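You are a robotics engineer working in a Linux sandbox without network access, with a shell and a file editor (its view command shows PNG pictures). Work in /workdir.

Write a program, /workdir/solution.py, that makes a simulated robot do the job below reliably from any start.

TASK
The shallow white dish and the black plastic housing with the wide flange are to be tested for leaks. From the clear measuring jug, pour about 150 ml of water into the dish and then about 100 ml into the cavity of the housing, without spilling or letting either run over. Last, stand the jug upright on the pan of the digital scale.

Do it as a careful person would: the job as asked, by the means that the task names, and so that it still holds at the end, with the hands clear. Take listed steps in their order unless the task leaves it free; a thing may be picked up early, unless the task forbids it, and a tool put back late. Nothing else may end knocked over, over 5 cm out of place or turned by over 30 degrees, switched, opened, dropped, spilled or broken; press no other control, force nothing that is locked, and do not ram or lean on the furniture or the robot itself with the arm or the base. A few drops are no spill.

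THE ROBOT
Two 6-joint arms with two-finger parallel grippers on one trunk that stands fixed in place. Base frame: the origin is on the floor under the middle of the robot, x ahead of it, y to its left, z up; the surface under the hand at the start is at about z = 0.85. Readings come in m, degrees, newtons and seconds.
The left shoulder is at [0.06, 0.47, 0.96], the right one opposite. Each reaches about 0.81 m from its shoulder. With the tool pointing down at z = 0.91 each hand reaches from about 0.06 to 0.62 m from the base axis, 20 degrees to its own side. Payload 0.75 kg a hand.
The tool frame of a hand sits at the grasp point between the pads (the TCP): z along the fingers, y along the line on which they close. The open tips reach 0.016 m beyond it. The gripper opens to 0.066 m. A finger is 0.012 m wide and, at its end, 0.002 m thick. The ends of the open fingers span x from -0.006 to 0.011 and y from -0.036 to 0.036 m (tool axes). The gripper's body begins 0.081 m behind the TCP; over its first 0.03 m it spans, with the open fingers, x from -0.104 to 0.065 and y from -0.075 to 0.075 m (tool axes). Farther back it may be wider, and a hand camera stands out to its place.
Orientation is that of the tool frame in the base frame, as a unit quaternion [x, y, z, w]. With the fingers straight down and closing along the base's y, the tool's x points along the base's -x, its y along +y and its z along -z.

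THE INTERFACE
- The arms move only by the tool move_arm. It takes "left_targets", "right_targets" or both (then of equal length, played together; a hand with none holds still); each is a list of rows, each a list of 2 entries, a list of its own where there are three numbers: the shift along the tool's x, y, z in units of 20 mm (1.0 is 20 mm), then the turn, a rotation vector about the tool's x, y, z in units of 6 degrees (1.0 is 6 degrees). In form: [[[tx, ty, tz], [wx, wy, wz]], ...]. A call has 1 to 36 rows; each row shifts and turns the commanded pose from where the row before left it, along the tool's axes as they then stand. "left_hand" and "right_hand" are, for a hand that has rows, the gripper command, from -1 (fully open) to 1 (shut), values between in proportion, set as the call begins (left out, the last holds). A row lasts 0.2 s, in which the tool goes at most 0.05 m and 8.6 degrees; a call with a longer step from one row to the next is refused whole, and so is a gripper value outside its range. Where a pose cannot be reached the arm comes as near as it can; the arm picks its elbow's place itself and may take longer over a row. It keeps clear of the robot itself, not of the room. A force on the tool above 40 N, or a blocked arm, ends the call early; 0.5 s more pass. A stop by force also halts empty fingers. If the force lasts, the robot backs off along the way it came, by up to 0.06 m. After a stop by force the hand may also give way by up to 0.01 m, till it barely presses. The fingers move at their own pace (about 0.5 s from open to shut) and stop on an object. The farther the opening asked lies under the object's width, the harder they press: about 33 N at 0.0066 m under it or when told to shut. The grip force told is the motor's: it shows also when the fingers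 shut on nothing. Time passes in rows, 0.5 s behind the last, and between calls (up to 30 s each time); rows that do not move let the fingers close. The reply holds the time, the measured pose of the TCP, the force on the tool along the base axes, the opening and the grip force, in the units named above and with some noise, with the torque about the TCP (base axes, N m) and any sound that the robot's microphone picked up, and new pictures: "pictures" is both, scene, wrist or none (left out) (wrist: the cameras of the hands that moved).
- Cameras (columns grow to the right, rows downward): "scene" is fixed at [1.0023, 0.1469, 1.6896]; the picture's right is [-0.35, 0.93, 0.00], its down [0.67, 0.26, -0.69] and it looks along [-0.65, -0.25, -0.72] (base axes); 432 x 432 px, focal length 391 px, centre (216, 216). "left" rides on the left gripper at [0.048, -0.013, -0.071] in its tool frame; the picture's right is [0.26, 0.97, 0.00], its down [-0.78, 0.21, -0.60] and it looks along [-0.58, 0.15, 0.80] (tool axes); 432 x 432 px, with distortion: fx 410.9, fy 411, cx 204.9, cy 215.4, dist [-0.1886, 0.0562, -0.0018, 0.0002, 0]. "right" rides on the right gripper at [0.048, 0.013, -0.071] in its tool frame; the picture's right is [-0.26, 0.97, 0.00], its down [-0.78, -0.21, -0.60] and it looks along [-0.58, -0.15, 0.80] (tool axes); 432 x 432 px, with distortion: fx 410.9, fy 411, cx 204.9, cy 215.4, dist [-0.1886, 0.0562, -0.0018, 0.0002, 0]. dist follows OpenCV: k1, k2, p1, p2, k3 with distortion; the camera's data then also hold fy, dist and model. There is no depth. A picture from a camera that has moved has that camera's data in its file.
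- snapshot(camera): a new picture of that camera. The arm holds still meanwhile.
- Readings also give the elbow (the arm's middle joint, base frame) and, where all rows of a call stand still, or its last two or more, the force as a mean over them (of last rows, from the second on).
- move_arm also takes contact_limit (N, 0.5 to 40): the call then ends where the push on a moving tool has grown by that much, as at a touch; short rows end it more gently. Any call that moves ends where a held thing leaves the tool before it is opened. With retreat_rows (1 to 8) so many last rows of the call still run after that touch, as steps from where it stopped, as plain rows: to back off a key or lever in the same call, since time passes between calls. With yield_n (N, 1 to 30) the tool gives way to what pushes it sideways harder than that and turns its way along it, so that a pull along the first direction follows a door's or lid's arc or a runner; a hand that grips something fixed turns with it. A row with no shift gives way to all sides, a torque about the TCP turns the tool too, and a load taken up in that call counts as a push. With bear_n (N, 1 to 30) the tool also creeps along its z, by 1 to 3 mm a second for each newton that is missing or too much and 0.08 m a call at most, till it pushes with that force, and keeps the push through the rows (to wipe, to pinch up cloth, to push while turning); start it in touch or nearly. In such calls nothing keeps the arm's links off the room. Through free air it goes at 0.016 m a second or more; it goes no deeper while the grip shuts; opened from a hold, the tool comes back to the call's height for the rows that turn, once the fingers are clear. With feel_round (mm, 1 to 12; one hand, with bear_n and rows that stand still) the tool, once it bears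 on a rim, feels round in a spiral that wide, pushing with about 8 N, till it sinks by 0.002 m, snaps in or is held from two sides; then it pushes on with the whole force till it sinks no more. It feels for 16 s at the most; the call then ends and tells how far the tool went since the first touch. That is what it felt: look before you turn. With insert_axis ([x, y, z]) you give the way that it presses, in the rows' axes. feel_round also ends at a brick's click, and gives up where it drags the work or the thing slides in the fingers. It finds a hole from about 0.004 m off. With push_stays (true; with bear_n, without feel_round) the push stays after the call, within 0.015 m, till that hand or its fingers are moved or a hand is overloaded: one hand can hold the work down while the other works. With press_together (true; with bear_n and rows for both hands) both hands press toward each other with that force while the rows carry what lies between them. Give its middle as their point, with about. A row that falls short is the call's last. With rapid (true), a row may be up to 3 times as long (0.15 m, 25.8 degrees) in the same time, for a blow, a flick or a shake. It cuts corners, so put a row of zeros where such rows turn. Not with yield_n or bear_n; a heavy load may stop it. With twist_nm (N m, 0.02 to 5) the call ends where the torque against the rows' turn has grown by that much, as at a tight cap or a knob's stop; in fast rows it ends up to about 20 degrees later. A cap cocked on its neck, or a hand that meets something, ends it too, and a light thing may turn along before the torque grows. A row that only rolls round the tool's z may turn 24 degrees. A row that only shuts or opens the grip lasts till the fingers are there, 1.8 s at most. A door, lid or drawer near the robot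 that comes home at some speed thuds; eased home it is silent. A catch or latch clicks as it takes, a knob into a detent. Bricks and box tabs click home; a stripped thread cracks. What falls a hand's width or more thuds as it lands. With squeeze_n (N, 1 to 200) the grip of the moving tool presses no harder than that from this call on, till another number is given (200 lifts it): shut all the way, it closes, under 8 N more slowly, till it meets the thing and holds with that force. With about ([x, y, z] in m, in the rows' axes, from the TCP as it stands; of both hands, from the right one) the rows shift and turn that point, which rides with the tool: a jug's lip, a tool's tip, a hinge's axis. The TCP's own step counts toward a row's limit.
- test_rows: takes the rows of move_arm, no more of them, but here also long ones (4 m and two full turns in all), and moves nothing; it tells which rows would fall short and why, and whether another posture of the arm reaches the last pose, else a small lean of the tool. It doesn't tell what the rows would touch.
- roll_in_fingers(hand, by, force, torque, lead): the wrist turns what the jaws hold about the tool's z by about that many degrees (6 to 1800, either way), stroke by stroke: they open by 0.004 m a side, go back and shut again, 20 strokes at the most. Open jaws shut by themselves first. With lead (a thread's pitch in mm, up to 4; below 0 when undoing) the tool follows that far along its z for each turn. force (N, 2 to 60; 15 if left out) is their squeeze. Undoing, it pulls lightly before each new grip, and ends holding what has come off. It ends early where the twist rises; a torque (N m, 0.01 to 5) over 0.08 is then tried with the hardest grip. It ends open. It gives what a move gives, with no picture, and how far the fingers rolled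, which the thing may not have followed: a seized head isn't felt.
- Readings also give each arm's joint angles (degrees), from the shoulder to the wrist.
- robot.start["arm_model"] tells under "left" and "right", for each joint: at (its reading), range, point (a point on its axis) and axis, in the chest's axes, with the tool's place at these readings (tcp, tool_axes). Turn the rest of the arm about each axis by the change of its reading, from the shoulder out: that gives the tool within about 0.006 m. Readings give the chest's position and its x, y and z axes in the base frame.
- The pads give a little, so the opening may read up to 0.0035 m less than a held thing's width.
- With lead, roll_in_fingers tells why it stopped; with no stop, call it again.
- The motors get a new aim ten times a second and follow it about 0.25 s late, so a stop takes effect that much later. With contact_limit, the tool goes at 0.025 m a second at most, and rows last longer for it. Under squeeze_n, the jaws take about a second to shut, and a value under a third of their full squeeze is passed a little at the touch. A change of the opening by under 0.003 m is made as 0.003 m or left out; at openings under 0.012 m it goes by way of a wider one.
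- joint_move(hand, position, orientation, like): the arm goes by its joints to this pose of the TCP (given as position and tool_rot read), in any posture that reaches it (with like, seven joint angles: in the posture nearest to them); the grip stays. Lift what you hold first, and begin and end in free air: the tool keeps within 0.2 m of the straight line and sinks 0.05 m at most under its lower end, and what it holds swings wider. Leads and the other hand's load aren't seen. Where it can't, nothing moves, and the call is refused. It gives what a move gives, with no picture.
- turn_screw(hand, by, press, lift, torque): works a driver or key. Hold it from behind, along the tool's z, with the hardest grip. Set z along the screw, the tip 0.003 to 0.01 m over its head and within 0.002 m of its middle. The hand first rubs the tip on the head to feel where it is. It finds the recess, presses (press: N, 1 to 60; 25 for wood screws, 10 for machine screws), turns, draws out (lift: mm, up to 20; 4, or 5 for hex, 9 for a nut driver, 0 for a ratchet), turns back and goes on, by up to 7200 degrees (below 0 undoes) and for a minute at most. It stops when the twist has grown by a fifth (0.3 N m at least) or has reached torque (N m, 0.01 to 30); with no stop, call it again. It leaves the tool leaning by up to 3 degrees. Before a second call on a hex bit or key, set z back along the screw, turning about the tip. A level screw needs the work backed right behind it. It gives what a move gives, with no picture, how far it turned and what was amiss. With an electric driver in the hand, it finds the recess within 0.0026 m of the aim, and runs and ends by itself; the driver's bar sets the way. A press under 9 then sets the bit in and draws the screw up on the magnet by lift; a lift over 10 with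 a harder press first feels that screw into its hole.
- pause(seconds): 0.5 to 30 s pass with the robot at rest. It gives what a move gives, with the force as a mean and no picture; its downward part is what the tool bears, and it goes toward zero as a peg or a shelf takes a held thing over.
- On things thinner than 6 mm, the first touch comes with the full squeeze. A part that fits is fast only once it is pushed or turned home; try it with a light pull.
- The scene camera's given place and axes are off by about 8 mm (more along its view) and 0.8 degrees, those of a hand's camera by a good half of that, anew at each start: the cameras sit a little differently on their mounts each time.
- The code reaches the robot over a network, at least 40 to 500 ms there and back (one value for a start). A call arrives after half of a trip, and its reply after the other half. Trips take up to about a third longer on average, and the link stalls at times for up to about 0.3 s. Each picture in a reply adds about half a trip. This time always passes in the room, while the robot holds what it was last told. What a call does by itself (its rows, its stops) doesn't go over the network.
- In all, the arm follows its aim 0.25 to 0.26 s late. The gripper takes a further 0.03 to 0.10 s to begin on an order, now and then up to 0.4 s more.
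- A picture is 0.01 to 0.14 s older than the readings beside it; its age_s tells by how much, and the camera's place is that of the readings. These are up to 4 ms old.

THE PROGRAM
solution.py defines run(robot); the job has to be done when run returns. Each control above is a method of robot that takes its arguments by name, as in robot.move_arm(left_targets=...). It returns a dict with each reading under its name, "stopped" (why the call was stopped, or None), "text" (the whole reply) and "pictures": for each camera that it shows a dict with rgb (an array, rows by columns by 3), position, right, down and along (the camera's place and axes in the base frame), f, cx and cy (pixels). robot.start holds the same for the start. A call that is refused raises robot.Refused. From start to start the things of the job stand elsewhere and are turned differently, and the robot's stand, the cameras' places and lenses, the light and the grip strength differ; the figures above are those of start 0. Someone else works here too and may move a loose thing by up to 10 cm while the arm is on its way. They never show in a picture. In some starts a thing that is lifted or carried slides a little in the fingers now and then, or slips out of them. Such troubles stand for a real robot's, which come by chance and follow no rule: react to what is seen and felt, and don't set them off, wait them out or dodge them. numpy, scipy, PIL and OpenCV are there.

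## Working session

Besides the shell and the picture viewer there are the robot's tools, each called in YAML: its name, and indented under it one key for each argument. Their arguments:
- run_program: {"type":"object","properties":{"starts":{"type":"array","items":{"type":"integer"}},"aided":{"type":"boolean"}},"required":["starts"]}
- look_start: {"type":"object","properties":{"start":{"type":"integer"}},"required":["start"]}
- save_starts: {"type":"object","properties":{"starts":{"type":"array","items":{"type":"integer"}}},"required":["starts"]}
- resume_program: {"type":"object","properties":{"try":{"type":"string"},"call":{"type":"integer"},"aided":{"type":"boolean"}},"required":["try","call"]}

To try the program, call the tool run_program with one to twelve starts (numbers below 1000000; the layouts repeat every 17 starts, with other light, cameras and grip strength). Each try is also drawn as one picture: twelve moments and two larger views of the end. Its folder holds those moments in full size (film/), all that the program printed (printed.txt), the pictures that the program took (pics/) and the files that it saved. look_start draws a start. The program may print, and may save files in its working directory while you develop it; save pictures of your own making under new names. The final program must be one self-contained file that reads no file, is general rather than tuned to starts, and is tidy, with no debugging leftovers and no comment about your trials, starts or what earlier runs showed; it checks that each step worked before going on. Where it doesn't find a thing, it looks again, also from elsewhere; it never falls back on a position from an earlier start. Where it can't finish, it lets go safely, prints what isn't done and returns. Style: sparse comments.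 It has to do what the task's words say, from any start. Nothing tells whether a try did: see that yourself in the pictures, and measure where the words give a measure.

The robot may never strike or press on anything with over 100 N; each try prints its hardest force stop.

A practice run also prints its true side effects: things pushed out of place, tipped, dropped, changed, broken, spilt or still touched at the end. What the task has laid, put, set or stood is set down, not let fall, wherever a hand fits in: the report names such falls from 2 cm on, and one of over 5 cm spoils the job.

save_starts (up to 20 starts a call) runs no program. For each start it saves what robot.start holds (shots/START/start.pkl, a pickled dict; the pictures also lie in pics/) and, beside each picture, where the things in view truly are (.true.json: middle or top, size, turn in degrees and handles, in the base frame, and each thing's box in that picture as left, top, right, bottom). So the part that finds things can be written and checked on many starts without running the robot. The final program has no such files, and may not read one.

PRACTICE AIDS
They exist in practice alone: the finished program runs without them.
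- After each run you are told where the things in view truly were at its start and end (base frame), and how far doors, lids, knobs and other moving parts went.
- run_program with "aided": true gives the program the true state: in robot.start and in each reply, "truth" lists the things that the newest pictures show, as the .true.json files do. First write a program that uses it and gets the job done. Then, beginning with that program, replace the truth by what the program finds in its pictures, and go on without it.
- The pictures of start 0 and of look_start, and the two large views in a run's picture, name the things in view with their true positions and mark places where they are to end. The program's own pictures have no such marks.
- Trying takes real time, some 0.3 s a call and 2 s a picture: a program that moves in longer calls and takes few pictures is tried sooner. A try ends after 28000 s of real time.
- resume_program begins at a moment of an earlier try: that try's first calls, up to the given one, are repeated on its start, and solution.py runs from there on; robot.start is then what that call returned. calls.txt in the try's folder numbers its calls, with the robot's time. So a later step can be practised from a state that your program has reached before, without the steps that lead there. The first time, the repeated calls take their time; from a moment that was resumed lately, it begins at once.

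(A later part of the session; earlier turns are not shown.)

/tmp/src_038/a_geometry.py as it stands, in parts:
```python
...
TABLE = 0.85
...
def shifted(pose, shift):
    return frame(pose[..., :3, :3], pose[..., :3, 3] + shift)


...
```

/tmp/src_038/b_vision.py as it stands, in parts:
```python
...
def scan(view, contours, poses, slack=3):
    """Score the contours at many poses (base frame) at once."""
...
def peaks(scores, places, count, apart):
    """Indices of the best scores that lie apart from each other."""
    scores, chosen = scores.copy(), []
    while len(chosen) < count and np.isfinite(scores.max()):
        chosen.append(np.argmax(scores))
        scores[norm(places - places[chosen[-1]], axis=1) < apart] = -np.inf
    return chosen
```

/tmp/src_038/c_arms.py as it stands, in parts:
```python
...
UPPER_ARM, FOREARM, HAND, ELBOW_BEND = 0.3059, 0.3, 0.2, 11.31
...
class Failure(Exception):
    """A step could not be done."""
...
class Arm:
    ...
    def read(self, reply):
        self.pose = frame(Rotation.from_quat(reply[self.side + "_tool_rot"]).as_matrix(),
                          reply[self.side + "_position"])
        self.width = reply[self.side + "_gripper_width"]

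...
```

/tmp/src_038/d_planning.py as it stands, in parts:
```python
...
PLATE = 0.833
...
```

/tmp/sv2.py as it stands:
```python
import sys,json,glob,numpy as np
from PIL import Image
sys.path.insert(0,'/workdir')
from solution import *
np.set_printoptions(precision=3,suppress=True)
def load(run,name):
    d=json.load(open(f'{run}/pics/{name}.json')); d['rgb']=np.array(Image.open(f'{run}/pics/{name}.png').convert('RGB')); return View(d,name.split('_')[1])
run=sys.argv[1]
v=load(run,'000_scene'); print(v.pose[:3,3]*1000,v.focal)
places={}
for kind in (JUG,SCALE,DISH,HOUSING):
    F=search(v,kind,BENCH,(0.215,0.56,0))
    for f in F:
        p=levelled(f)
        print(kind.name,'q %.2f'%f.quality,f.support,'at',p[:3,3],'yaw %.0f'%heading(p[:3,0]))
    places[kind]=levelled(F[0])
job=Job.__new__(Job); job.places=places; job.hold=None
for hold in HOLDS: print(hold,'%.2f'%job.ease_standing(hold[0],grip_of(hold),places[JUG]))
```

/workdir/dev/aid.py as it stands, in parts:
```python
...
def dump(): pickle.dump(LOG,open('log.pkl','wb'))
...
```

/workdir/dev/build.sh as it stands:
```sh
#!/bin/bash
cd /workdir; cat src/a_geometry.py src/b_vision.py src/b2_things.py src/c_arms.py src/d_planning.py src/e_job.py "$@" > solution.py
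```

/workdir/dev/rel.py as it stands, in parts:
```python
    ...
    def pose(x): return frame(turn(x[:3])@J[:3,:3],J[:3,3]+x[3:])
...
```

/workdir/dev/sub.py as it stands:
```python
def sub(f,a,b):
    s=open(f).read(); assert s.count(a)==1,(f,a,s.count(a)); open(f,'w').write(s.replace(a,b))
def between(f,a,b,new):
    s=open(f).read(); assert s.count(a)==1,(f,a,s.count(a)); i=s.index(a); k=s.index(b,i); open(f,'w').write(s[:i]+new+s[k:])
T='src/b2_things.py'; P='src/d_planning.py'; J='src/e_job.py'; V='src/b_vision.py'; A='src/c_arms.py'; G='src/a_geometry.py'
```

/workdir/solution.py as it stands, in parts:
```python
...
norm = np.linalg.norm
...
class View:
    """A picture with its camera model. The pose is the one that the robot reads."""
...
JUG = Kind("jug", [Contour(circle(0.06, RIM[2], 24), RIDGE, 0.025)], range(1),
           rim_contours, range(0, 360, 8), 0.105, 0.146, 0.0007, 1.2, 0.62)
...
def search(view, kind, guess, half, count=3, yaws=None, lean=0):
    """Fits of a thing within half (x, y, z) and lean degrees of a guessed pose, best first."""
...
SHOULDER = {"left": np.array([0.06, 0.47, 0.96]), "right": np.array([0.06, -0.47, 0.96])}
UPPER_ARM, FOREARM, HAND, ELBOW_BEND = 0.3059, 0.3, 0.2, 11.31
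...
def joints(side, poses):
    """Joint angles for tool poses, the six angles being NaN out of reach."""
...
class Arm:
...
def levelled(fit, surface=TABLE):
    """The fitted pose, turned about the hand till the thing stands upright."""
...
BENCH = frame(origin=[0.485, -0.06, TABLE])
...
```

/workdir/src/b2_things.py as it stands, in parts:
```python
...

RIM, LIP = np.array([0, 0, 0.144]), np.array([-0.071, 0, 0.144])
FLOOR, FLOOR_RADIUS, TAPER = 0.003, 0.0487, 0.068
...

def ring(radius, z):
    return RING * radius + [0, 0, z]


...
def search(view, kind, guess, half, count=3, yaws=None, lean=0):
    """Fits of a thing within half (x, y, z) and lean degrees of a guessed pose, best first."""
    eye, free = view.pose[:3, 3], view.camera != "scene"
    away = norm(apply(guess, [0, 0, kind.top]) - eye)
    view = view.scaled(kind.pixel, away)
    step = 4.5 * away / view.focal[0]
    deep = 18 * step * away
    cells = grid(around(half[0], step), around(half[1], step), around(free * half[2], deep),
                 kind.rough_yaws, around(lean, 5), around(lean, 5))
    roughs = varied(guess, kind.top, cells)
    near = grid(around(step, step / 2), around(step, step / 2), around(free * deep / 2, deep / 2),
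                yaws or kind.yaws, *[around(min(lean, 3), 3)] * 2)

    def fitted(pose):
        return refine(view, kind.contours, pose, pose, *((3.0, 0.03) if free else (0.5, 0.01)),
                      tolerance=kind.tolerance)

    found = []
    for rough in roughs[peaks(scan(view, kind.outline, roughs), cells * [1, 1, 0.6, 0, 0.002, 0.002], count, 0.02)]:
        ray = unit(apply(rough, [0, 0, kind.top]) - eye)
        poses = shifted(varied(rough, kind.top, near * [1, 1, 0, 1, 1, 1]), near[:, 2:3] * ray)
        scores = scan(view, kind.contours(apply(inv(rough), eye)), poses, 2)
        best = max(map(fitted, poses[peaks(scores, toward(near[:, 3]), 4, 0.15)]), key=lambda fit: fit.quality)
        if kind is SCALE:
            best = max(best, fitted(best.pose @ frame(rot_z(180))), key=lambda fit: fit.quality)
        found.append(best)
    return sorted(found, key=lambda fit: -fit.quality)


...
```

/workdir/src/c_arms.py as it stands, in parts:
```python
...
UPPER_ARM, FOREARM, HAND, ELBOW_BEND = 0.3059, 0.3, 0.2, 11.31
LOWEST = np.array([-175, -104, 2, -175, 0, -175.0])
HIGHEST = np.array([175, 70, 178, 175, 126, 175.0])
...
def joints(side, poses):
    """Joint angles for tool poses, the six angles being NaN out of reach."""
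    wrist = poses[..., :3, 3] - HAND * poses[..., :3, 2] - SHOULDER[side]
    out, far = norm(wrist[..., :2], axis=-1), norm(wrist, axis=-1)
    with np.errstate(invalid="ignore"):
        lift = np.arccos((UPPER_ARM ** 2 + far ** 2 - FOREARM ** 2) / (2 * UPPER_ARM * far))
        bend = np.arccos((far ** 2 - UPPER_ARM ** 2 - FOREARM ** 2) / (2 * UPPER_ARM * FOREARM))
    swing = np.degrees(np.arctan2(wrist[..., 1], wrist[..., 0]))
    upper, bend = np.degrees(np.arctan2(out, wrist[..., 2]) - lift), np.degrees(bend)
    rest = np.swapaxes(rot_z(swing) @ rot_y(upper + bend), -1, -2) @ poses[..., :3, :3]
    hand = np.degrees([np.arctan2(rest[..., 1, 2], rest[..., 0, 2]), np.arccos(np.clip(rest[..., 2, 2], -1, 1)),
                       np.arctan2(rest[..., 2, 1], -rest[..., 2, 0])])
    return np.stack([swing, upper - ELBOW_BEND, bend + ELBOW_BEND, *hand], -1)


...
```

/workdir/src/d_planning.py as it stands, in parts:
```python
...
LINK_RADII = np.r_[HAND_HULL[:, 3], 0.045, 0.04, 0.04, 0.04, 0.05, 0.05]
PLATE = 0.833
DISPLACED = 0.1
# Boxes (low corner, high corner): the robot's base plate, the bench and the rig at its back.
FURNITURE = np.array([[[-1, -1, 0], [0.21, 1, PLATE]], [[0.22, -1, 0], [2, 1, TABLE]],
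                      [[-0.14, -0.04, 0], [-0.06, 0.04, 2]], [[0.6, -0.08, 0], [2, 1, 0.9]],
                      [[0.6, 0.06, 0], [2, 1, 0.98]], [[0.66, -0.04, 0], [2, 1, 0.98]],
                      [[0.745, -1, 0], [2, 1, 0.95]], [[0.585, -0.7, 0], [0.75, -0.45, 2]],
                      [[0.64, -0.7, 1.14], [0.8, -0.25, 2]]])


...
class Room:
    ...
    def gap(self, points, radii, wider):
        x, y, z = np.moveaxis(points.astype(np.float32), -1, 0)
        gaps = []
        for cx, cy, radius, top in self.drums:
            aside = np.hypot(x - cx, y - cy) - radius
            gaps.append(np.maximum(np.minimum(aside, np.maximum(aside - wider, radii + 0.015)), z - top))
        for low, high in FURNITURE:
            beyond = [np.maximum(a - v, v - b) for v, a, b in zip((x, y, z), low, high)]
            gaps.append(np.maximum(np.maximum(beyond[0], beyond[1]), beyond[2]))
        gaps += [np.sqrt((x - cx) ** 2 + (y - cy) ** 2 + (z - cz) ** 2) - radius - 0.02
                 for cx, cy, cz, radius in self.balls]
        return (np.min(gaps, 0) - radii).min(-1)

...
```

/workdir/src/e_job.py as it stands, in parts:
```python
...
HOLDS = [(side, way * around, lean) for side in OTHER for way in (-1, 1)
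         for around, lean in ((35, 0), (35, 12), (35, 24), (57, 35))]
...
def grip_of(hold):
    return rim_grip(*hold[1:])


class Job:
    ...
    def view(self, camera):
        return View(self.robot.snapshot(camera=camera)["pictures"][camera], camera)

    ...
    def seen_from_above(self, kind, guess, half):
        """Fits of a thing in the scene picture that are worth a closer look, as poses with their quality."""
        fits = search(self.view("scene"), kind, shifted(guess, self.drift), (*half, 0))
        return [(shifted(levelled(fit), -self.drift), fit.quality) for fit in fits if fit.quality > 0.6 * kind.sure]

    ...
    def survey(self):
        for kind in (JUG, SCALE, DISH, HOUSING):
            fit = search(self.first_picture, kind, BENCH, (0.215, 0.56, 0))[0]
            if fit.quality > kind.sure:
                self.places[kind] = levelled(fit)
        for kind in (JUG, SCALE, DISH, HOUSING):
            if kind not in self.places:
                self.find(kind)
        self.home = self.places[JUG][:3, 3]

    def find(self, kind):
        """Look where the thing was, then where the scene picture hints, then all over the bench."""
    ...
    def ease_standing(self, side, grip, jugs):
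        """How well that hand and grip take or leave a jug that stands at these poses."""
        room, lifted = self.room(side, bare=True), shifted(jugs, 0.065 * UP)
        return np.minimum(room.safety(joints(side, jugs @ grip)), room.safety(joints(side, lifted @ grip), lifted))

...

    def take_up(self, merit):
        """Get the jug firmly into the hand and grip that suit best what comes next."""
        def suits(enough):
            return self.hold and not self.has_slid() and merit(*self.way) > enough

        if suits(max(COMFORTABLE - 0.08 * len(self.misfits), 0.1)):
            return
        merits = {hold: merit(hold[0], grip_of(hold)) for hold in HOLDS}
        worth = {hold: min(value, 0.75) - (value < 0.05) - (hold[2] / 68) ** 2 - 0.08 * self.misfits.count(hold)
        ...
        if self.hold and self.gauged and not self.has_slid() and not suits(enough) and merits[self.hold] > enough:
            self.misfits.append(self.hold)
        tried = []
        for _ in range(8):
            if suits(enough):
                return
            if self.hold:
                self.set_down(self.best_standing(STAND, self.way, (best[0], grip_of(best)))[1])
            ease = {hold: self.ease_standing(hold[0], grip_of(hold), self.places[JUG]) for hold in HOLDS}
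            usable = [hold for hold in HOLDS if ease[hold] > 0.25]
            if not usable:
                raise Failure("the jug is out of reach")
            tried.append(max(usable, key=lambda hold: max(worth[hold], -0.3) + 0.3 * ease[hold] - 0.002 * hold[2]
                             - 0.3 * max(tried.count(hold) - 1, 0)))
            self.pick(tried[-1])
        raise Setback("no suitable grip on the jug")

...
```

```bash
cd /workdir; cat > /tmp/st.py <<'EOF'
import sys,pickle,glob,numpy as np
sys.path.insert(0,'/workdir')
from solution import *
np.set_printoptions(precision=3,suppress=True,linewidth=150)
class R: pass
for n in sys.argv[1:]:
    r=R(); r.start=pickle.load(open(f'shots/{n}/start.pkl','rb'))
    for side in ('left','right'):
        a=Arm(r,side); q=joints(side,a.pose)
        print(n,side,a.pose[:3,3],q,r.start[side+'_joint angles'],'wrist far %.4f'%norm(a.pose[:3,3]-HAND*a.pose[:3,2]-SHOULDER[side]), r.start.get('chest position'))
EOF
python /tmp/st.py 240 230 0 1 2 3 4 5 6 7 8 9 10 11 12 13 14 15 16 17 18 19
```

```text
240 left [0.287 0.042 1.121] [-61.982     nan     nan     nan     nan     nan] [62.0, 40.5, 0.0, 14.7, 0.1, 125.5, 61.8] wrist far 0.6059 [-0.0, -0.0002, 0.9599]
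240 right [ 0.322 -0.331  1.124] [ 27.916 -10.614  89.385   0.061 101.586  27.813] [27.9, -10.5, 0.0, 89.3, 0.0, 101.5, 27.8] wrist far 0.4706 [-0.0, -0.0002, 0.9599]
230 left [0.281 0.075 1.122] [-60.81   23.976  44.084  -0.022 112.607 -60.704] [60.8, 24.1, 0.0, 43.9, 0.1, 112.7, 60.7] wrist far 0.5813 [-0.0, 0.0, 0.9601]
230 right [ 0.307 -0.175  1.123] [ 50.002   6.76   69.259   0.044 104.465  50.013] [50.0, 6.8, 0.0, 69.3, 0.1, 104.3, 49.9] wrist far 0.5301 [-0.0, 0.0, 0.9601]
0 left [0.283 0.065 1.121] [-61.151  27.249  38.717  -0.027 114.702 -61.163] [61.1, 27.4, 0.0, 38.5, 0.1, 114.8, 61.1] wrist far 0.5887 [0.0002, -0.0, 0.9599]
0 right [ 0.303 -0.185  1.123] [ 49.62    4.578  72.129  -0.05  103.704  49.609] [49.6, 4.7, 0.0, 71.9, 0.0, 103.8, 49.5] wrist far 0.5226 [0.0002, -0.0, 0.9599]
1 left [0.397 0.469 1.119] [ -0.102  -3.051  82.221  -0.001 101.288  -0.102] [0.1, -2.9, 0.0, 82.2, 0.0, 101.4, 0.1] wrist far 0.4936 [-0.0001, 0.0001, 0.96]
1 right [ 0.391 -0.396  1.123] [ 12.76   -2.258  80.507  -0.214 102.385  12.715] [12.8, -2.2, 0.0, 80.5, -0.1, 102.3, 12.7] wrist far 0.4988 [-0.0001, 0.0001, 0.96]
2 left [0.3   0.47  1.158] [  0.071 -19.352  90.849   0.001 108.846   0.186] [-0.1, -19.3, 0.0, 90.8, 0.0, 108.9, -0.2] wrist far 0.4657 [-0.0002, -0.0, 0.96]
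2 right [ 0.31  -0.281  1.151] [ 37.056  -6.179  79.436   0.025 107.155  37.063] [37.1, -6.1, 0.0, 79.4, 0.0, 107.1, 37.0] wrist far 0.5020 [-0.0002, -0.0, 0.96]
3 left [0.284 0.059 1.121] [-61.306  29.542  34.885  -0.08  116.396 -61.341] [61.3, 29.6, 0.0, 35.0, 0.1, 116.3, 61.3] wrist far 0.5931 [-0.0001, -0.0, 0.9602]
3 right [ 0.27  -0.23   1.174] [ 48.822  -3.52   71.883   0.036 112.122  48.95 ] [48.8, -3.5, 0.0, 71.9, 0.1, 112.0, 48.9] wrist far 0.5232 [-0.0001, -0.0, 0.9602]
4 left [0.3   0.471 1.158] [  0.166 -19.417  90.884   0.001 108.762   0.281] [-0.1, -19.3, 0.0, 90.8, 0.0, 108.8, -0.3] wrist far 0.4656 [0.0004, -0.0, 0.9601]
4 right [ 0.27  -0.231  1.158] [ 48.779  -4.783  76.568  -0.046 108.786  48.764] [48.8, -4.7, 0.0, 76.5, 0.0, 108.7, 48.8] wrist far 0.5103 [0.0004, -0.0, 0.9601]
5 left [0.277 0.087 1.122] [-60.438  20.4    49.815   0.043 110.553 -60.423] [60.4, 20.5, 0.0, 49.8, 0.0, 110.5, 60.4] wrist far 0.5720 [0.0, -0.0003, 0.96]
5 right [ 0.302 -0.186  1.122] [ 49.652   4.542  72.392  -0.112 103.725  49.626] [49.6, 4.7, 0.0, 72.3, 0.0, 103.8, 49.6] wrist far 0.5218 [0.0, -0.0003, 0.96]
6 left [0.397 0.47  1.119] [  0.034  -2.995  82.275   0.    101.293   0.034] [0.0, -2.9, 0.0, 82.2, 0.0, 101.3, -0.1] wrist far 0.4934 [-0.0001, 0.0, 0.96]
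6 right [ 0.288 -0.206  1.123] [ 49.165  -0.557  78.559  -0.129 102.495  49.137] [49.2, -0.5, 0.0, 78.5, -0.1, 102.5, 49.1] wrist far 0.5045 [-0.0001, 0.0, 0.96]
7 left [0.277 0.089 1.122] [-60.47   19.781  50.782   0.149 110.147 -60.305] [60.4, 19.9, 0.0, 50.7, 0.0, 110.2, 60.3] wrist far 0.5703 [0.0, 0.0, 0.96]
7 right [ 0.306 -0.178  1.123] [ 49.861   6.447  69.813  -0.02  104.474  49.856] [49.9, 6.6, 0.0, 69.7, 0.0, 104.4, 49.8] wrist far 0.5286 [0.0, 0.0, 0.96]
8 left [0.3   0.47  1.159] [  0.166 -19.405  90.773  -0.12  108.861   0.128] [-0.2, -19.3, 0.0, 90.7, 0.1, 108.8, -0.2] wrist far 0.4660 [-0.0, 0.0001, 0.9601]
8 right [ 0.355 -0.371  1.124] [ 18.487  -7.761  86.501  -0.074 101.767  18.472] [18.5, -7.7, 0.0, 86.5, 0.0, 101.7, 18.4] wrist far 0.4801 [-0.0, 0.0001, 0.9601]
9 left [0.267 0.114 1.122] [-59.77   13.16   60.727  -0.112 106.839 -59.802] [59.8, 13.3, 0.0, 60.6, 0.0, 106.9, 59.7] wrist far 0.5504 [0.0001, -0.0001, 0.9599]
9 right [ 0.261 -0.127  1.123] [ 59.679   9.511  65.662   0.025 105.24   59.686] [59.7, 9.7, 0.0, 65.5, 0.0, 105.4, 59.6] wrist far 0.5390 [0.0001, -0.0001, 0.9599]
10 left [0.288 0.044 1.121] [-61.798  37.047  21.211   0.009 121.999 -61.793] [61.8, 36.8, 0.0, 21.8, 0.0, 121.6, 61.7] wrist far 0.6036 [-0.0001, -0.0, 0.96]
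10 right [ 0.295 -0.196  1.123] [ 49.411   1.995  75.413  -0.204 103.176  49.365] [49.3, 2.0, 0.0, 75.4, 0.0, 103.1, 49.3] wrist far 0.5136 [-0.0001, -0.0, 0.96]
11 left [0.288 0.042 1.121] [-61.959  39.905  15.721   0.074 124.731 -61.802] [62.0, 39.8, 0.0, 16.1, 0.0, 124.5, 61.8] wrist far 0.6055 [0.0001, 0.0, 0.9602]
11 right [ 0.268 -0.233  1.16 ] [ 48.76   -5.174  76.583   0.034 109.077  48.771] [48.8, -5.1, 0.0, 76.6, 0.0, 109.0, 48.7] wrist far 0.5102 [0.0001, 0.0, 0.9602]
12 left [0.274 0.097 1.122] [-60.173  17.5    54.21    0.046 109.057 -60.158] [60.2, 17.5, 0.0, 54.4, -0.1, 108.9, 60.1] wrist far 0.5639 [0.0, -0.0, 0.9601]
12 right [ 0.26  -0.129  1.122] [ 59.587   9.293  66.021   0.067 105.255  59.604] [59.6, 9.4, 0.0, 65.9, 0.0, 105.3, 59.6] wrist far 0.5382 [0.0, -0.0, 0.9601]
13 left [0.281 0.072 1.121] [-60.921  24.817  42.828   0.037 113.123 -60.792] [60.9, 24.9, 0.0, 42.8, 0.0, 113.1, 60.8] wrist far 0.5831 [0.0001, 0.0, 0.9601]
13 right [ 0.258 -0.132  1.123] [ 59.555   8.438  67.149   0.006 105.082  59.442] [59.6, 8.5, 0.0, 67.2, 0.0, 105.0, 59.5] wrist far 0.5354 [0.0001, 0.0, 0.9601]
14 left [0.3   0.47  1.158] [  0.119 -19.43   90.935  -0.12  108.724   0.195] [-0.1, -19.3, 0.0, 90.8, 0.1, 108.9, -0.2] wrist far 0.4654 [0.0001, 0.0, 0.96]
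14 right [ 0.282 -0.214  1.124] [ 49.061  -2.509  80.72   -0.042 102.36   48.938] [49.0, -2.4, 0.0, 80.7, 0.0, 102.3, 48.9] wrist far 0.4981 [0.0001, 0.0, 0.96]
15 left [0.275 0.094 1.122] [-60.24   18.42   52.827  -0.015 109.422 -60.245] [60.3, 18.5, 0.0, 52.8, 0.0, 109.4, 60.2] wrist far 0.5666 [-0.0001, 0.0001, 0.9601]
15 right [ 0.265 -0.119  1.123] [ 59.714  11.758  62.548   0.068 106.263  59.733] [59.7, 11.9, 0.0, 62.4, 0.0, 106.3, 59.7] wrist far 0.5463 [-0.0001, 0.0001, 0.9601]
16 left [0.301 0.471 1.158] [  0.166 -19.255  90.808   0.001 108.906   0.166] [-0.1, -19.2, 0.0, 90.8, 0.0, 108.8, -0.1] wrist far 0.4659 [0.0002, -0.0, 0.9599]
16 right [ 0.311 -0.281  1.123] [ 37.073  -7.281  86.144  -0.068 101.619  37.06 ] [37.1, -7.1, 0.0, 86.0, -0.1, 101.7, 37.0] wrist far 0.4812 [0.0002, -0.0, 0.9599]
17 left [0.285 0.059 1.122] [-61.346  29.855  34.189  -0.029 116.623 -61.245] [61.3, 29.9, 0.0, 34.2, 0.1, 116.6, 61.2] wrist far 0.5939 [0.0001, -0.0001, 0.9599]
17 right [ 0.324 -0.265  1.123] [ 37.869  -3.373  81.734  -0.062 102.121  37.856] [37.9, -3.3, 0.0, 81.7, -0.1, 102.1, 37.8] wrist far 0.4950 [0.0001, -0.0001, 0.9599]
18 left [0.287 0.047 1.121] [-61.784  36.121  22.96   -0.092 121.741 -61.717] [61.8, 36.1, 0.0, 23.1, 0.0, 121.6, 61.7] wrist far 0.6028 [-0.0001, 0.0, 0.9599]
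18 right [ 0.378 -0.385  1.123] [ 14.996  -4.334  82.884   0.04  102.033  15.234] [15.0, -4.2, 0.0, 82.8, 0.0, 102.0, 15.1] wrist far 0.4915 [-0.0001, 0.0, 0.9599]
19 left [0.287 0.042 1.121] [-62.03   40.752  14.168  -0.233 125.7   -62.05 ] [62.0, 40.6, 0.0, 14.5, 0.1, 125.5, 61.9] wrist far 0.6057 [-0.0, -0.0, 0.9601]
19 right [ 0.337 -0.352  1.149] [ 23.05   -8.571  82.342   0.03  106.591  22.944] [23.1, -8.5, 0.0, 82.3, 0.0, 106.6, 23.0] wrist far 0.4932 [-0.0, -0.0, 0.9601]
```

```bash
cd /workdir; cp -r src /tmp/src_040; cat shots/9/pics/000_scene.true.json | head -c 700; echo; cat > /tmp/sv3.py <<'EOF'
import os
os.environ['OMP_NUM_THREADS']='1'; os.environ['OPENBLAS_NUM_THREADS']='1'
import sys,json,glob,re,time,pickle,numpy as np
from PIL import Image
from multiprocessing import Pool
sys.path.insert(0,'/workdir')
from solution import *
cv2.setNumThreads(1)
np.set_printoptions(precision=3,suppress=True,linewidth=170)
def load(run,name):
    d=json.load(open(f'{run}/pics/{name}.json')); d['rgb']=np.array(Image.open(f'{run}/pics/{name}.png').convert('RGB')); return View(d,name.split('_')[1])
runs={}
for r in sorted(glob.glob('runs/*_start*')):
    m=re.fullmatch(r'runs/\d+_start(\d+)',r)
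    if m and os.path.exists(r+'/pics/000_scene.png'): runs.setdefault(int(m.group(1)),r)
for n in range(20): runs[n]=f'shots/{n}'
def one(n):
    v=load(runs[n],'000_scene')
    return n,[(round(f.quality,2),*np.round(levelled(f)[:2,3],3)) for f in search(v,JUG,BENCH,(0.215,0.56,0),7)]
if __name__=='__main__':
    t=time.time()
    with Pool(2) as p: out=p.map(one,sorted(runs))
    pickle.dump(out,open('/tmp/sv3.pkl','wb')); print(len(out),time.time()-t)
EOF
timeout 400 python /tmp/sv3.py
```

```text
{"time_s": 0.0, "things": [{"name": "measuring jug", "centre": [0.387, -0.292, 0.922], "size": [0.173, 0.12, 0.145], "yaw": 6.0, "tilt": 0, "foot_top_z": [0.85, 0.995], "handles": [[0.467, -0.284, 0.93]], "box": [69, 175, 124, 248]}, {"name": "weighing dish", "centre": [0.596, -0.081, 0.861], "size": [0.188, 0.183, 0.022], "yaw": -100.0, "tilt": 0, "foot_top_z": [0.85, 0.872], "box": [70, 290, 153, 369]}, {"name": "plastic housing", "centre": [0.346, 0.32, 0.9], "size": [0.161, 0.144, 0.1], "yaw": -118.0, "tilt": 0, "foot_top_z": [0.85, 0.95], "box": [287, 279, 354, 342]}, {"name": "digital scale pan", "top": [0.325, -0.048, 0.868], "size": [0.146, 0.14], "yaw": 0.0}, {"name": "digital scale
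118 74.63491702079773
```

```bash
cd /workdir; cat > /tmp/sv4.py <<'EOF'
import pickle,json,glob,numpy as np
out=pickle.load(open('/tmp/sv3.pkl','rb'))
truth={}
for n in range(20):
    for f in glob.glob(f'shots/{n}/pics/*.true.json'):
        for t in json.load(open(f))['things']:
            if t['name']=='measuring jug':
                a=np.radians(t['yaw']); truth[n%17]=np.array(t['centre'][:2])-0.015*np.array([np.cos(a),np.sin(a)])
print({k:np.round(v,2).tolist() for k,v in sorted(truth.items())})
good=0
for n,F in out:
    t=truth[n%17]; ok=[np.linalg.norm(np.array(f[1:])-t)<0.06 for f in F]
    false=[f for f,o in zip(F,ok) if not o]
    if ok[0] and F[0][0]>0.62 and (not false or false[0][0]<0.55): good+=1; continue
    print(n,'true q',[float(f[0]) for f,o in zip(F,ok) if o][:1],'false',[tuple(map(float,f)) for f in false[:3]])
print(good,len(out))
EOF
python /tmp/sv4.py
```

```text
{0: [0.47, -0.37], 1: [0.32, -0.41], 2: [0.43, -0.47], 3: [0.37, -0.38], 4: [0.35, -0.42], 5: [0.36, -0.3], 6: [0.38, -0.41], 7: [0.5, -0.25], 8: [0.41, -0.51], 9: [0.37, -0.29], 10: [0.37, -0.44], 11: [0.42, -0.41], 12: [0.44, -0.27], 13: [0.33, -0.33], 14: [0.38, -0.39], 15: [0.41, -0.27], 16: [0.39, -0.47]}
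1 true q [0.47] false [(0.29, 0.275, -0.491), (0.23, 0.605, 0.288), (0.19, 0.405, -0.262)]
2 true q [0.44] false [(0.28, 0.278, -0.515), (0.27, 0.285, 0.337), (0.23, 0.326, -0.489)]
8 true q [0.6] false [(0.35, 0.389, 0.18), (0.33, 0.655, 0.386), (0.27, 0.395, 0.191)]
16 true q [0.99] false [(0.57, 0.404, 0.504), (0.4, 0.429, 0.456), (0.35, 0.492, 0.453)]
24 true q [0.9] false [(0.75, 0.695, 0.494), (0.39, 0.438, 0.472), (0.37, 0.457, 0.475)]
25 true q [0.6] false [(0.24, 0.534, -0.469), (0.22, 0.414, 0.2), (0.14, 0.26, 0.464)]
31 true q [0.59] false [(0.5, 0.391, 0.47), (0.49, 0.545, 0.469), (0.41, 0.397, 0.466)]
48 true q [0.51] false [(0.58, 0.397, 0.495), (0.56, 0.396, 0.495), (0.33, 0.431, 0.448)]
53 true q [0.58] false [(0.33, 0.444, 0.477), (0.33, 0.435, 0.514), (0.32, 0.401, 0.508)]
61 true q [0.59] false [(0.32, 0.43, 0.238), (0.25, 0.436, 0.212), (0.19, 0.292, 0.421)]
76 true q [0.55] false [(0.33, 0.423, 0.194), (0.29, 0.657, -0.452), (0.27, 0.293, 0.44)]
84 true q [0.46] false [(0.25, 0.692, 0.141), (0.21, 0.384, 0.427), (0.2, 0.487, 0.423)]
111 true q [0.5] false [(0.36, 0.396, 0.279), (0.35, 0.299, -0.304), (0.24, 0.632, -0.431)]
217 true q [0.73] false [(0.57, 0.411, 0.472), (0.4, 0.388, 0.475), (0.35, 0.526, 0.463)]
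223 true q [0.51] false [(0.33, 0.463, 0.099), (0.3, 0.505, -0.454), (0.29, 0.422, 0.087)]
225 true q [0.57] false [(0.35, 0.499, -0.471), (0.28, 0.273, 0.423), (0.27, 0.388, 0.389)]
230 true q [0.47] false [(0.75, 0.685, 0.473), (0.57, 0.686, 0.478), (0.46, 0.388, 0.471)]
231 true q [0.62] false [(0.29, 0.441, 0.217), (0.29, 0.688, -0.439), (0.25, 0.488, -0.407)]
100 118
```

```bash
cd /workdir; python - <<'EOF'
exec(open('dev/sub.py').read())
sub(A,'''    out, far = norm(wrist[..., :2], axis=-1), norm(wrist, axis=-1)
''','''    out, far = norm(wrist[..., :2], axis=-1), norm(wrist, axis=-1)
    far = np.where(np.abs(far - STRETCHED) < 0.01, np.minimum(far, STRETCHED), far)
''')
sub(A,'''LOWEST =''','''STRETCHED = UPPER_ARM + FOREARM - 1e-4
LOWEST =''')
sub(T,'''    found = []
    for rough in roughs[peaks(scan(view, kind.outline, roughs), cells * [1, 1, 0.6, 0, 0.002, 0.002], count, 0.02)]:
''','''    likeness = scan(view, kind.outline, roughs) - (furniture_gap(roughs[:, :3, 3]) < -0.055)
    found = []
    for rough in roughs[peaks(likeness, cells * [1, 1, 0.6, 0, 0.002, 0.002], count, 0.02)]:
''')
sub(P,'''PLATE = 0.833
DISPLACED = 0.1
# Boxes (low corner, high corner): the robot's base plate, the bench and the rig at its back.
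FURNITURE = np.array([[[-1, -1, 0], [0.21, 1, PLATE]], [[0.22, -1, 0], [2, 1, TABLE]],
                      [[-0.14, -0.04, 0], [-0.06, 0.04, 2]], [[0.6, -0.08, 0], [2, 1, 0.9]],
                      [[0.6, 0.06, 0], [2, 1, 0.98]], [[0.66, -0.04, 0], [2, 1, 0.98]],
                      [[0.745, -1, 0], [2, 1, 0.95]], [[0.585, -0.7, 0], [0.75, -0.45, 2]],
                      [[0.64, -0.7, 1.14], [0.8, -0.25, 2]]])
''','''DISPLACED = 0.1
''')
sub(T,'''RIM, LIP = np.array''','''PLATE = 0.833
# Boxes (low corner, high corner): the robot's base plate, the bench and the rig at its back.
FURNITURE = np.array([[[-1, -1, 0], [0.21, 1, PLATE]], [[0.22, -1, 0], [2, 1, TABLE]],
                      [[-0.14, -0.04, 0], [-0.06, 0.04, 2]], [[0.6, -0.08, 0], [2, 1, 0.9]],
                      [[0.6, 0.06, 0], [2, 1, 0.98]], [[0.66, -0.04, 0], [2, 1, 0.98]],
                      [[0.745, -1, 0], [2, 1, 0.95]], [[0.585, -0.7, 0], [0.75, -0.45, 2]],
                      [[0.64, -0.7, 1.14], [0.8, -0.25, 2]]])
RIM, LIP = np.array''')
sub(T,'''def ring(radius, z):''','''def furniture_gap(points):
    """How far each point lies from the furniture, below 0 inside it."""
    x, y, z = np.moveaxis(points.astype(np.float32), -1, 0)
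    gaps = []
    for low, high in FURNITURE:
        beyond = [np.maximum(a - v, v - b) for v, a, b in zip((x, y, z), low, high)]
        gaps.append(np.maximum(np.maximum(beyond[0], beyond[1]), beyond[2]))
    return np.min(gaps, 0)


def ring(radius, z):''')
sub(P,'''        gaps = []
        for cx, cy, radius, top in self.drums:''','''        gaps = [furniture_gap(points)]
        for cx, cy, radius, top in self.drums:''')
sub(P,'''        for low, high in FURNITURE:
            beyond = [np.maximum(a - v, v - b) for v, a, b in zip((x, y, z), low, high)]
            gaps.append(np.maximum(np.maximum(beyond[0], beyond[1]), beyond[2]))
''','')
sub(J,'''            ease = {hold: self.ease_standing(hold[0], grip_of(hold), self.places[JUG]) for hold in HOLDS}
            usable = [hold for hold in HOLDS if ease[hold] > 0.25]
            if not usable:
                raise Failure("the jug is out of reach")
            tried.append(max(usable, key=lambda hold: max(worth[hold], -0.3) + 0.3 * ease[hold] - 0.002 * hold[2]
''','''            ease = self.usable_holds()
            tried.append(max(ease, key=lambda hold: max(worth[hold], -0.3) + 0.3 * ease[hold] - 0.002 * hold[2]
''')
sub(J,'''    def take_up(self, merit):''','''    def usable_holds(self):
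        """The holds that can take the standing jug, with their ease. If there is none, its place is in doubt."""
        for doubted in (False, True):
            if doubted:
                self.find(JUG)
            ease = {hold: self.ease_standing(hold[0], grip_of(hold), self.places[JUG]) for hold in HOLDS}
            if max(ease.values()) > 0.25:
                return {hold: value for hold, value in ease.items() if value > 0.25}
        raise Failure("the jug is out of reach")

    def take_up(self, merit):''')
sub(J,'''        fits = search(self.view("scene"), kind, shifted(guess, self.drift), (*half, 0))
''','''        fits = search(self.view("scene"), kind, shifted(guess, self.drift), (*half, 0), 5)
''')
sub(J,'''            fit = search(self.first_picture, kind, BENCH, (0.215, 0.56, 0))[0]
''','''            fit = search(self.first_picture, kind, BENCH, (0.215, 0.56, 0), 5)[0]
''')
EOF
sh dev/build.sh; cat dev/dry.sh; ls dev; python /tmp/sv2.py runs/040_start230 | head -5; python /tmp/st.py 240
```

```text
cd /workdir; (python dev/fake.py 0 1 2 3 4 5 6 7 8 > /tmp/o1 2>&1 & python dev/fake.py 9 10 11 12 13 14 15 16 > /tmp/o2 2>&1; wait); cat /tmp/o1 /tmp/o2
aid.py
allposts.py
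base.py
brief.sh
build.sh
calj.pkl
calj.py
calj2.pkl
calj2.py
cam.py
chart_eval.py
charts.py
dry.sh
e1.py
e2.py
e3.py
e4.py
e5.py
e6.py
esc.py
ev.py
fake.py
joint.py
lags.py
lcd.py
lcd2.py
lib.py
lipv.py
log.py
mont.py
moved.py
nodrift.py
pairs.py
puddles.py
rel.py
show.sh
spill_exp.py
spill_view.py
stale.py
stream.py
sub.py
tilted.py
trace.py
weigh.py
[ 502.4 -730.2 1507.1] [458. 458.]
jug q 0.47 [0.472] at [ 0.375 -0.285  0.85 ] yaw 4
jug q 0.46 [0.46] at [0.388 0.471 0.85 ] yaw 126
jug q 0.41 [0.409] at [0.43  0.469 0.85 ] yaw 53
scale q 0.97 [1.    0.827] at [ 0.328 -0.055  0.85 ] yaw -0
240 left [0.287 0.042 1.121] [-61.982  41.091  13.392  -0.166 126.238 -61.85 ] [62.0, 40.5, 0.0, 14.7, 0.1, 125.5, 61.8] wrist far 0.6059 [-0.0, -0.0002, 0.9599]
240 right [ 0.322 -0.331  1.124] [ 27.916 -10.614  89.385   0.061 101.586  27.813] [27.9, -10.5, 0.0, 89.3, 0.0, 101.5, 27.8] wrist far 0.4706 [-0.0, -0.0002, 0.9599]
```

```bash
cd /workdir; cat dev/dry.py 2>/dev/null | head -150; cat dev/log.py | head -120
```

```text
# ---- dev logging
import pickle
np.set_printoptions(precision=1, suppress=True, linewidth=220)
DBG=open('dbg.txt','w'); EV=[]; ST=dict(n=0,t=0,truth=None,job=None,pic=None)
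def dbg(*a): print('%3d %5.1f'%(ST['n'],ST['t']),*a,file=DBG,flush=True)
def tr(name):
    T=ST['truth']
    if not T: return None
    if isinstance(T,dict): T=T['things']
    T=[x for x in T if x['name']==name]; return T[0] if T else None
def true_jug(J=None,tcp=None,g=None):
    t=tr('measuring jug')
    if t is None: return None
    from scipy.optimize import least_squares
    c=np.array(t['centre']); h=np.array(t['handles'][0])
    def pose(x): return frame(turn(x[:3])@J[:3,:3],J[:3,3]+x[3:])
    def res(x):
        P=pose(x); return np.r_[(apply(P,[0.015,0,0.072])-c)/0.0004,(apply(P,[0.095,0,0.080])-h)/0.0004,(tilt_of(P)-t['tilt'])/0.4,x[:3]/0.1,(apply(P,g)-tcp)/0.012]
    return pose(least_squares(res,np.zeros(6)).x),t['tilt']
class Proxy:
    def __init__(s,r): s.r=r; s.start=r.start; s.Refused=r.Refused; ST['truth']=r.start.get('truth')
    def __getattr__(s,k):
        def f(**kw):
            r=getattr(s.r,k)(**kw); ST['n']+=1; ST['t']=r.get('time_s',ST['t']); ST['truth']=r.get('truth',ST['truth']); j=ST['job']
            EV.append(dict(n=ST['n'],call=k,t=ST['t'],truth=ST['truth'],hold=j.hold,grip=j.grip,read={x:r[x] for x in r if x.startswith(('left','right'))},aim={h:a.aim.copy() for h,a in j.arms.items()}))
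            if r.get('stopped'): dbg('STOPPED',r['stopped'][:100])
            snd=[l for l in r.get('text','').splitlines() if 'sound' in l.lower() or 'heard' in l.lower()]
            if snd: dbg('SOUND',snd)
            return r
        return f
_search=search
def search(view,kind,guess,half,count=3,yaws=None,lean=0):
    F=_search(view,kind,guess,half,count,yaws,lean); f=F[0]
    EV.append(dict(n=ST['n'],call='search',cam=view.camera,kind=kind.name,guess=guess,half=half,count=count,yaws=yaws,lean=lean,pose=f.pose,q=f.quality))
    if not (kind is not JUG and f.quality>0.7): dbg('   search',view.camera,kind.name,'q',[round(float(x.quality),2) for x in F[:2]],'off',(apply(f.pose,[0,0,kind.top])-apply(guess,[0,0,kind.top]))*1000,'rot',np.degrees(turn_of(guess[:3,:3].T@f.pose[:3,:3])))
    return F
_fit_water=fit_water
def fit_water(rim,sd):
    f=_fit_water(rim,sd); dbg('   water V %.1f'%volume_at(f.shape[0]),'slope',np.degrees(f.shape[1:3]),'sup',np.round(f.support*100)); return f
_fh=finger_height
def finger_height(fits,grip):
    h=_fh(fits,grip); dbg('finger %.1f'%(1000*h)); return h
def status(j):
    if not j.hold: return ''
    J=j.jug(); T=true_jug(J,j.holder.pose[:3,3],j.grip[:3,3]); s='read tilt %.1f w %.4f'%(angle_between(J[:3,2],UP),j.holder.width)
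    if T: s+=' | true tilt %d rot %s liperr %s footerr %s'%(T[1],np.degrees(turn_of(J[:3,:3].T@T[0][:3,:3])),(apply(T[0],LIP)-apply(J,LIP))*1000,(T[0][:3,3]-J[:3,3])*1000)
    return s
def hook(name,fmt):
    f=getattr(Job,name)
    def g(self,*a,**k):
        try: r=f(self,*a,**k)
        except Failure as e: dbg(name,'FAILED',str(e)[:90]); raise
        dbg(name,fmt(self,a,r)); return r
    setattr(Job,name,g)
def err_place(j,kind,pose):
    t=tr({'dish':'weighing dish','housing':'plastic housing','scale':'digital scale','jug':'measuring jug'}[kind.name])
    if t is None: return ''
    return (pose[:2,3]-(np.array(t['centre'])+rot_z(t['yaw'])@{'jug':[-0.015,0,0],'housing':[0.010,-0.002,0]}.get(kind.name,[0,0,0]))[:2])*1000
hook('survey',lambda j,a,r:[(k.name,err_place(j,k,p)) for k,p in j.places.items()])
hook('find',lambda j,a,r:(a[0].name,err_place(j,a[0],j.places[a[0]])))
hook('sight_jug',lambda j,a,r:(r,err_place(j,JUG,j.places[JUG]),'z %.1f'%(1000*j.places[JUG][2,3])))
hook('scene_drift',lambda j,a,r:None if r is None else r*1000)
hook('pick',lambda j,a,r:'%s %s %s'%(a[0],status(j),' '.join('%s %s'%(k.name,err_place(j,k,p)) for k,p in j.places.items())))
hook('measure',lambda j,a,r:'V=%.1f %s grip %s %s'%(j.volume,status(j),1000*(j.grip[:3,3]-grip_of(j.hold)[:3,3]),np.degrees(turn_of(grip_of(j.hold)[:3,:3]@j.grip[:3,:3].T))))
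hook('check_places',lambda j,a,r:'%s %s'%(err_place(j,a[0],j.places[a[0]]),status(j)))
def true_lip(j):
    J=j.jug(); T=true_jug(J,j.holder.pose[:3,3],j.grip[:3,3]); h=err_place(j,HOUSING,j.places[HOUSING])
    return (apply(T[0],LIP)-apply(J,LIP))*1000+np.r_[h,0] if T and len(h) else ''
hook('lip_error',lambda j,a,r:'%s true %s'%(1000*r,true_lip(j)))
_chart=lip_chart
def lip_chart(views,jugs,hand):
    C=_chart(views,jugs,hand); EV.append(dict(n=ST['n'],call='chart',cam=views[0].camera,jugs=jugs,hand=hand)); return C
hook('housing_skew',lambda j,a,r:'%s %s'%(a[0][0].camera,None if r is None else np.degrees(turn_of(r[:3,:3]))))
def _sl(j,a,r):
    EV.append(dict(n=ST['n'],call='sight',expected=a[1],true=true_lip(j),jug=j.jug(),known=j.places[HOUSING]))
    s=' '.join('az %.0f el %.0f s %.2f'%(heading(ray),-np.degrees(np.arcsin(ray[2])),sc.max()) for ray,sc in r)
    if len(r)==2: k=np.argmax(r[0][1]+r[1][1]); s+=' | joint %.2f %.2f cos %.2f'%(r[0][1][k],r[1][1][k],r[0][0]@r[1][0])
    return s
hook('sight_lip',_sl)
_pour=Job.pour
def pour(j,*a):
    dbg('plan course %d off %s merit %.2f onset %.1f goal %.1f lag %.1f'%(a[1].course,1000*(a[1].mouth-j.places[a[0].kind][:3,3])[:2],a[1].merit,tilt_for(j.volume),tilt_for(a[2]),a[3])); return _pour(j,*a)
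Job.pour=pour
hook('lookout',lambda j,a,r:'%s'%(r and r.plain.sum()))
_sw=Lookout.sees_water
def sw(L,v):
    level,plain=L.level,L.plain; r=_sw(L,v); rise=L.level-cv2.dilate(level,disc(1))-np.median(L.level-level); j=ST['job']
    dbg('   watch' if not r else ' WATER','%.2f'%tilt_of(j.jug()),np.sum(plain&(rise>L.step)),plain.sum(),'%.3f'%(np.sort(rise[plain])[-5] if plain.sum()>5 else 0),status(j)[:60] if r else ''); return r
Lookout.sees_water=sw
hook('lower',lambda j,a,r:'foot %.1f %s'%(1000*(j.jug()[2,3]-a[0][2,3]),status(j)))
hook('release',lambda j,a,r:err_place(j,JUG,j.places[JUG]))
hook('on_pan',lambda j,a,r:r)
_follow=Arm.follow
def follow(self,poses,**k):
    poses=list(poses); z0=self.pose[2,3]; dz=poses[-1][2,3]-self.aim[2,3]; _follow(self,poses,**k); j=ST['job']
    if j.hold and j.hold[0]==self.side:
        if len(poses)==12 and np.allclose(poses[-1],poses[0]):
            T=true_jug(j.jug(),self.pose[:3,3],j.grip[:3,3]); v=''
            if T:
                K=min((DISH,HOUSING),key=lambda K:norm(j.places[K][:2,3]-apply(T[0],LIP)[:2])); d=np.r_[-err_place(j,K,T[0]@frame(origin=LIP)),0] if len(err_place(j,K,T[0])) else np.zeros(3)
                v='mouth ahead/left %s lipz %.0f'%((d@rot_z(heading(T[0][:3,2])))[:2],1000*(apply(T[0],LIP)[2]-TABLE))
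            dbg('  TOP',status(j),v,'q',joints(self.side,self.pose))
        elif -0.0095<dz<-0.0065 and len(poses)<5: dbg('   down %.1f of %.1f foot %.1f'%(1000*(z0-self.pose[2,3]),-1000*dz,1000*j.jug()[2,3]),(tr('measuring jug') or {}).get('foot_top_z',''))
Arm.follow=follow
_cg=Job.check_grip
def cg(self):
    if HOLDPICS: self.robot.snapshot(camera=self.holder.side); EV.append(dict(n=ST['n'],call='holdpic',hold=self.hold,grip=self.grip,pose=self.holder.pose,truth=ST['truth'],by=__import__('sys')._getframe(1).f_code.co_name))
    _cg(self)
Job.check_grip=cg; HOLDPICS=False
_init=Job.__init__
def init(self,robot): _init(self,robot); ST['job']=self
Job.__init__=init
_run=run
def run(robot):
    try: _run(Proxy(robot))
    finally: pickle.dump(EV,open('log.pkl','wb'))
```

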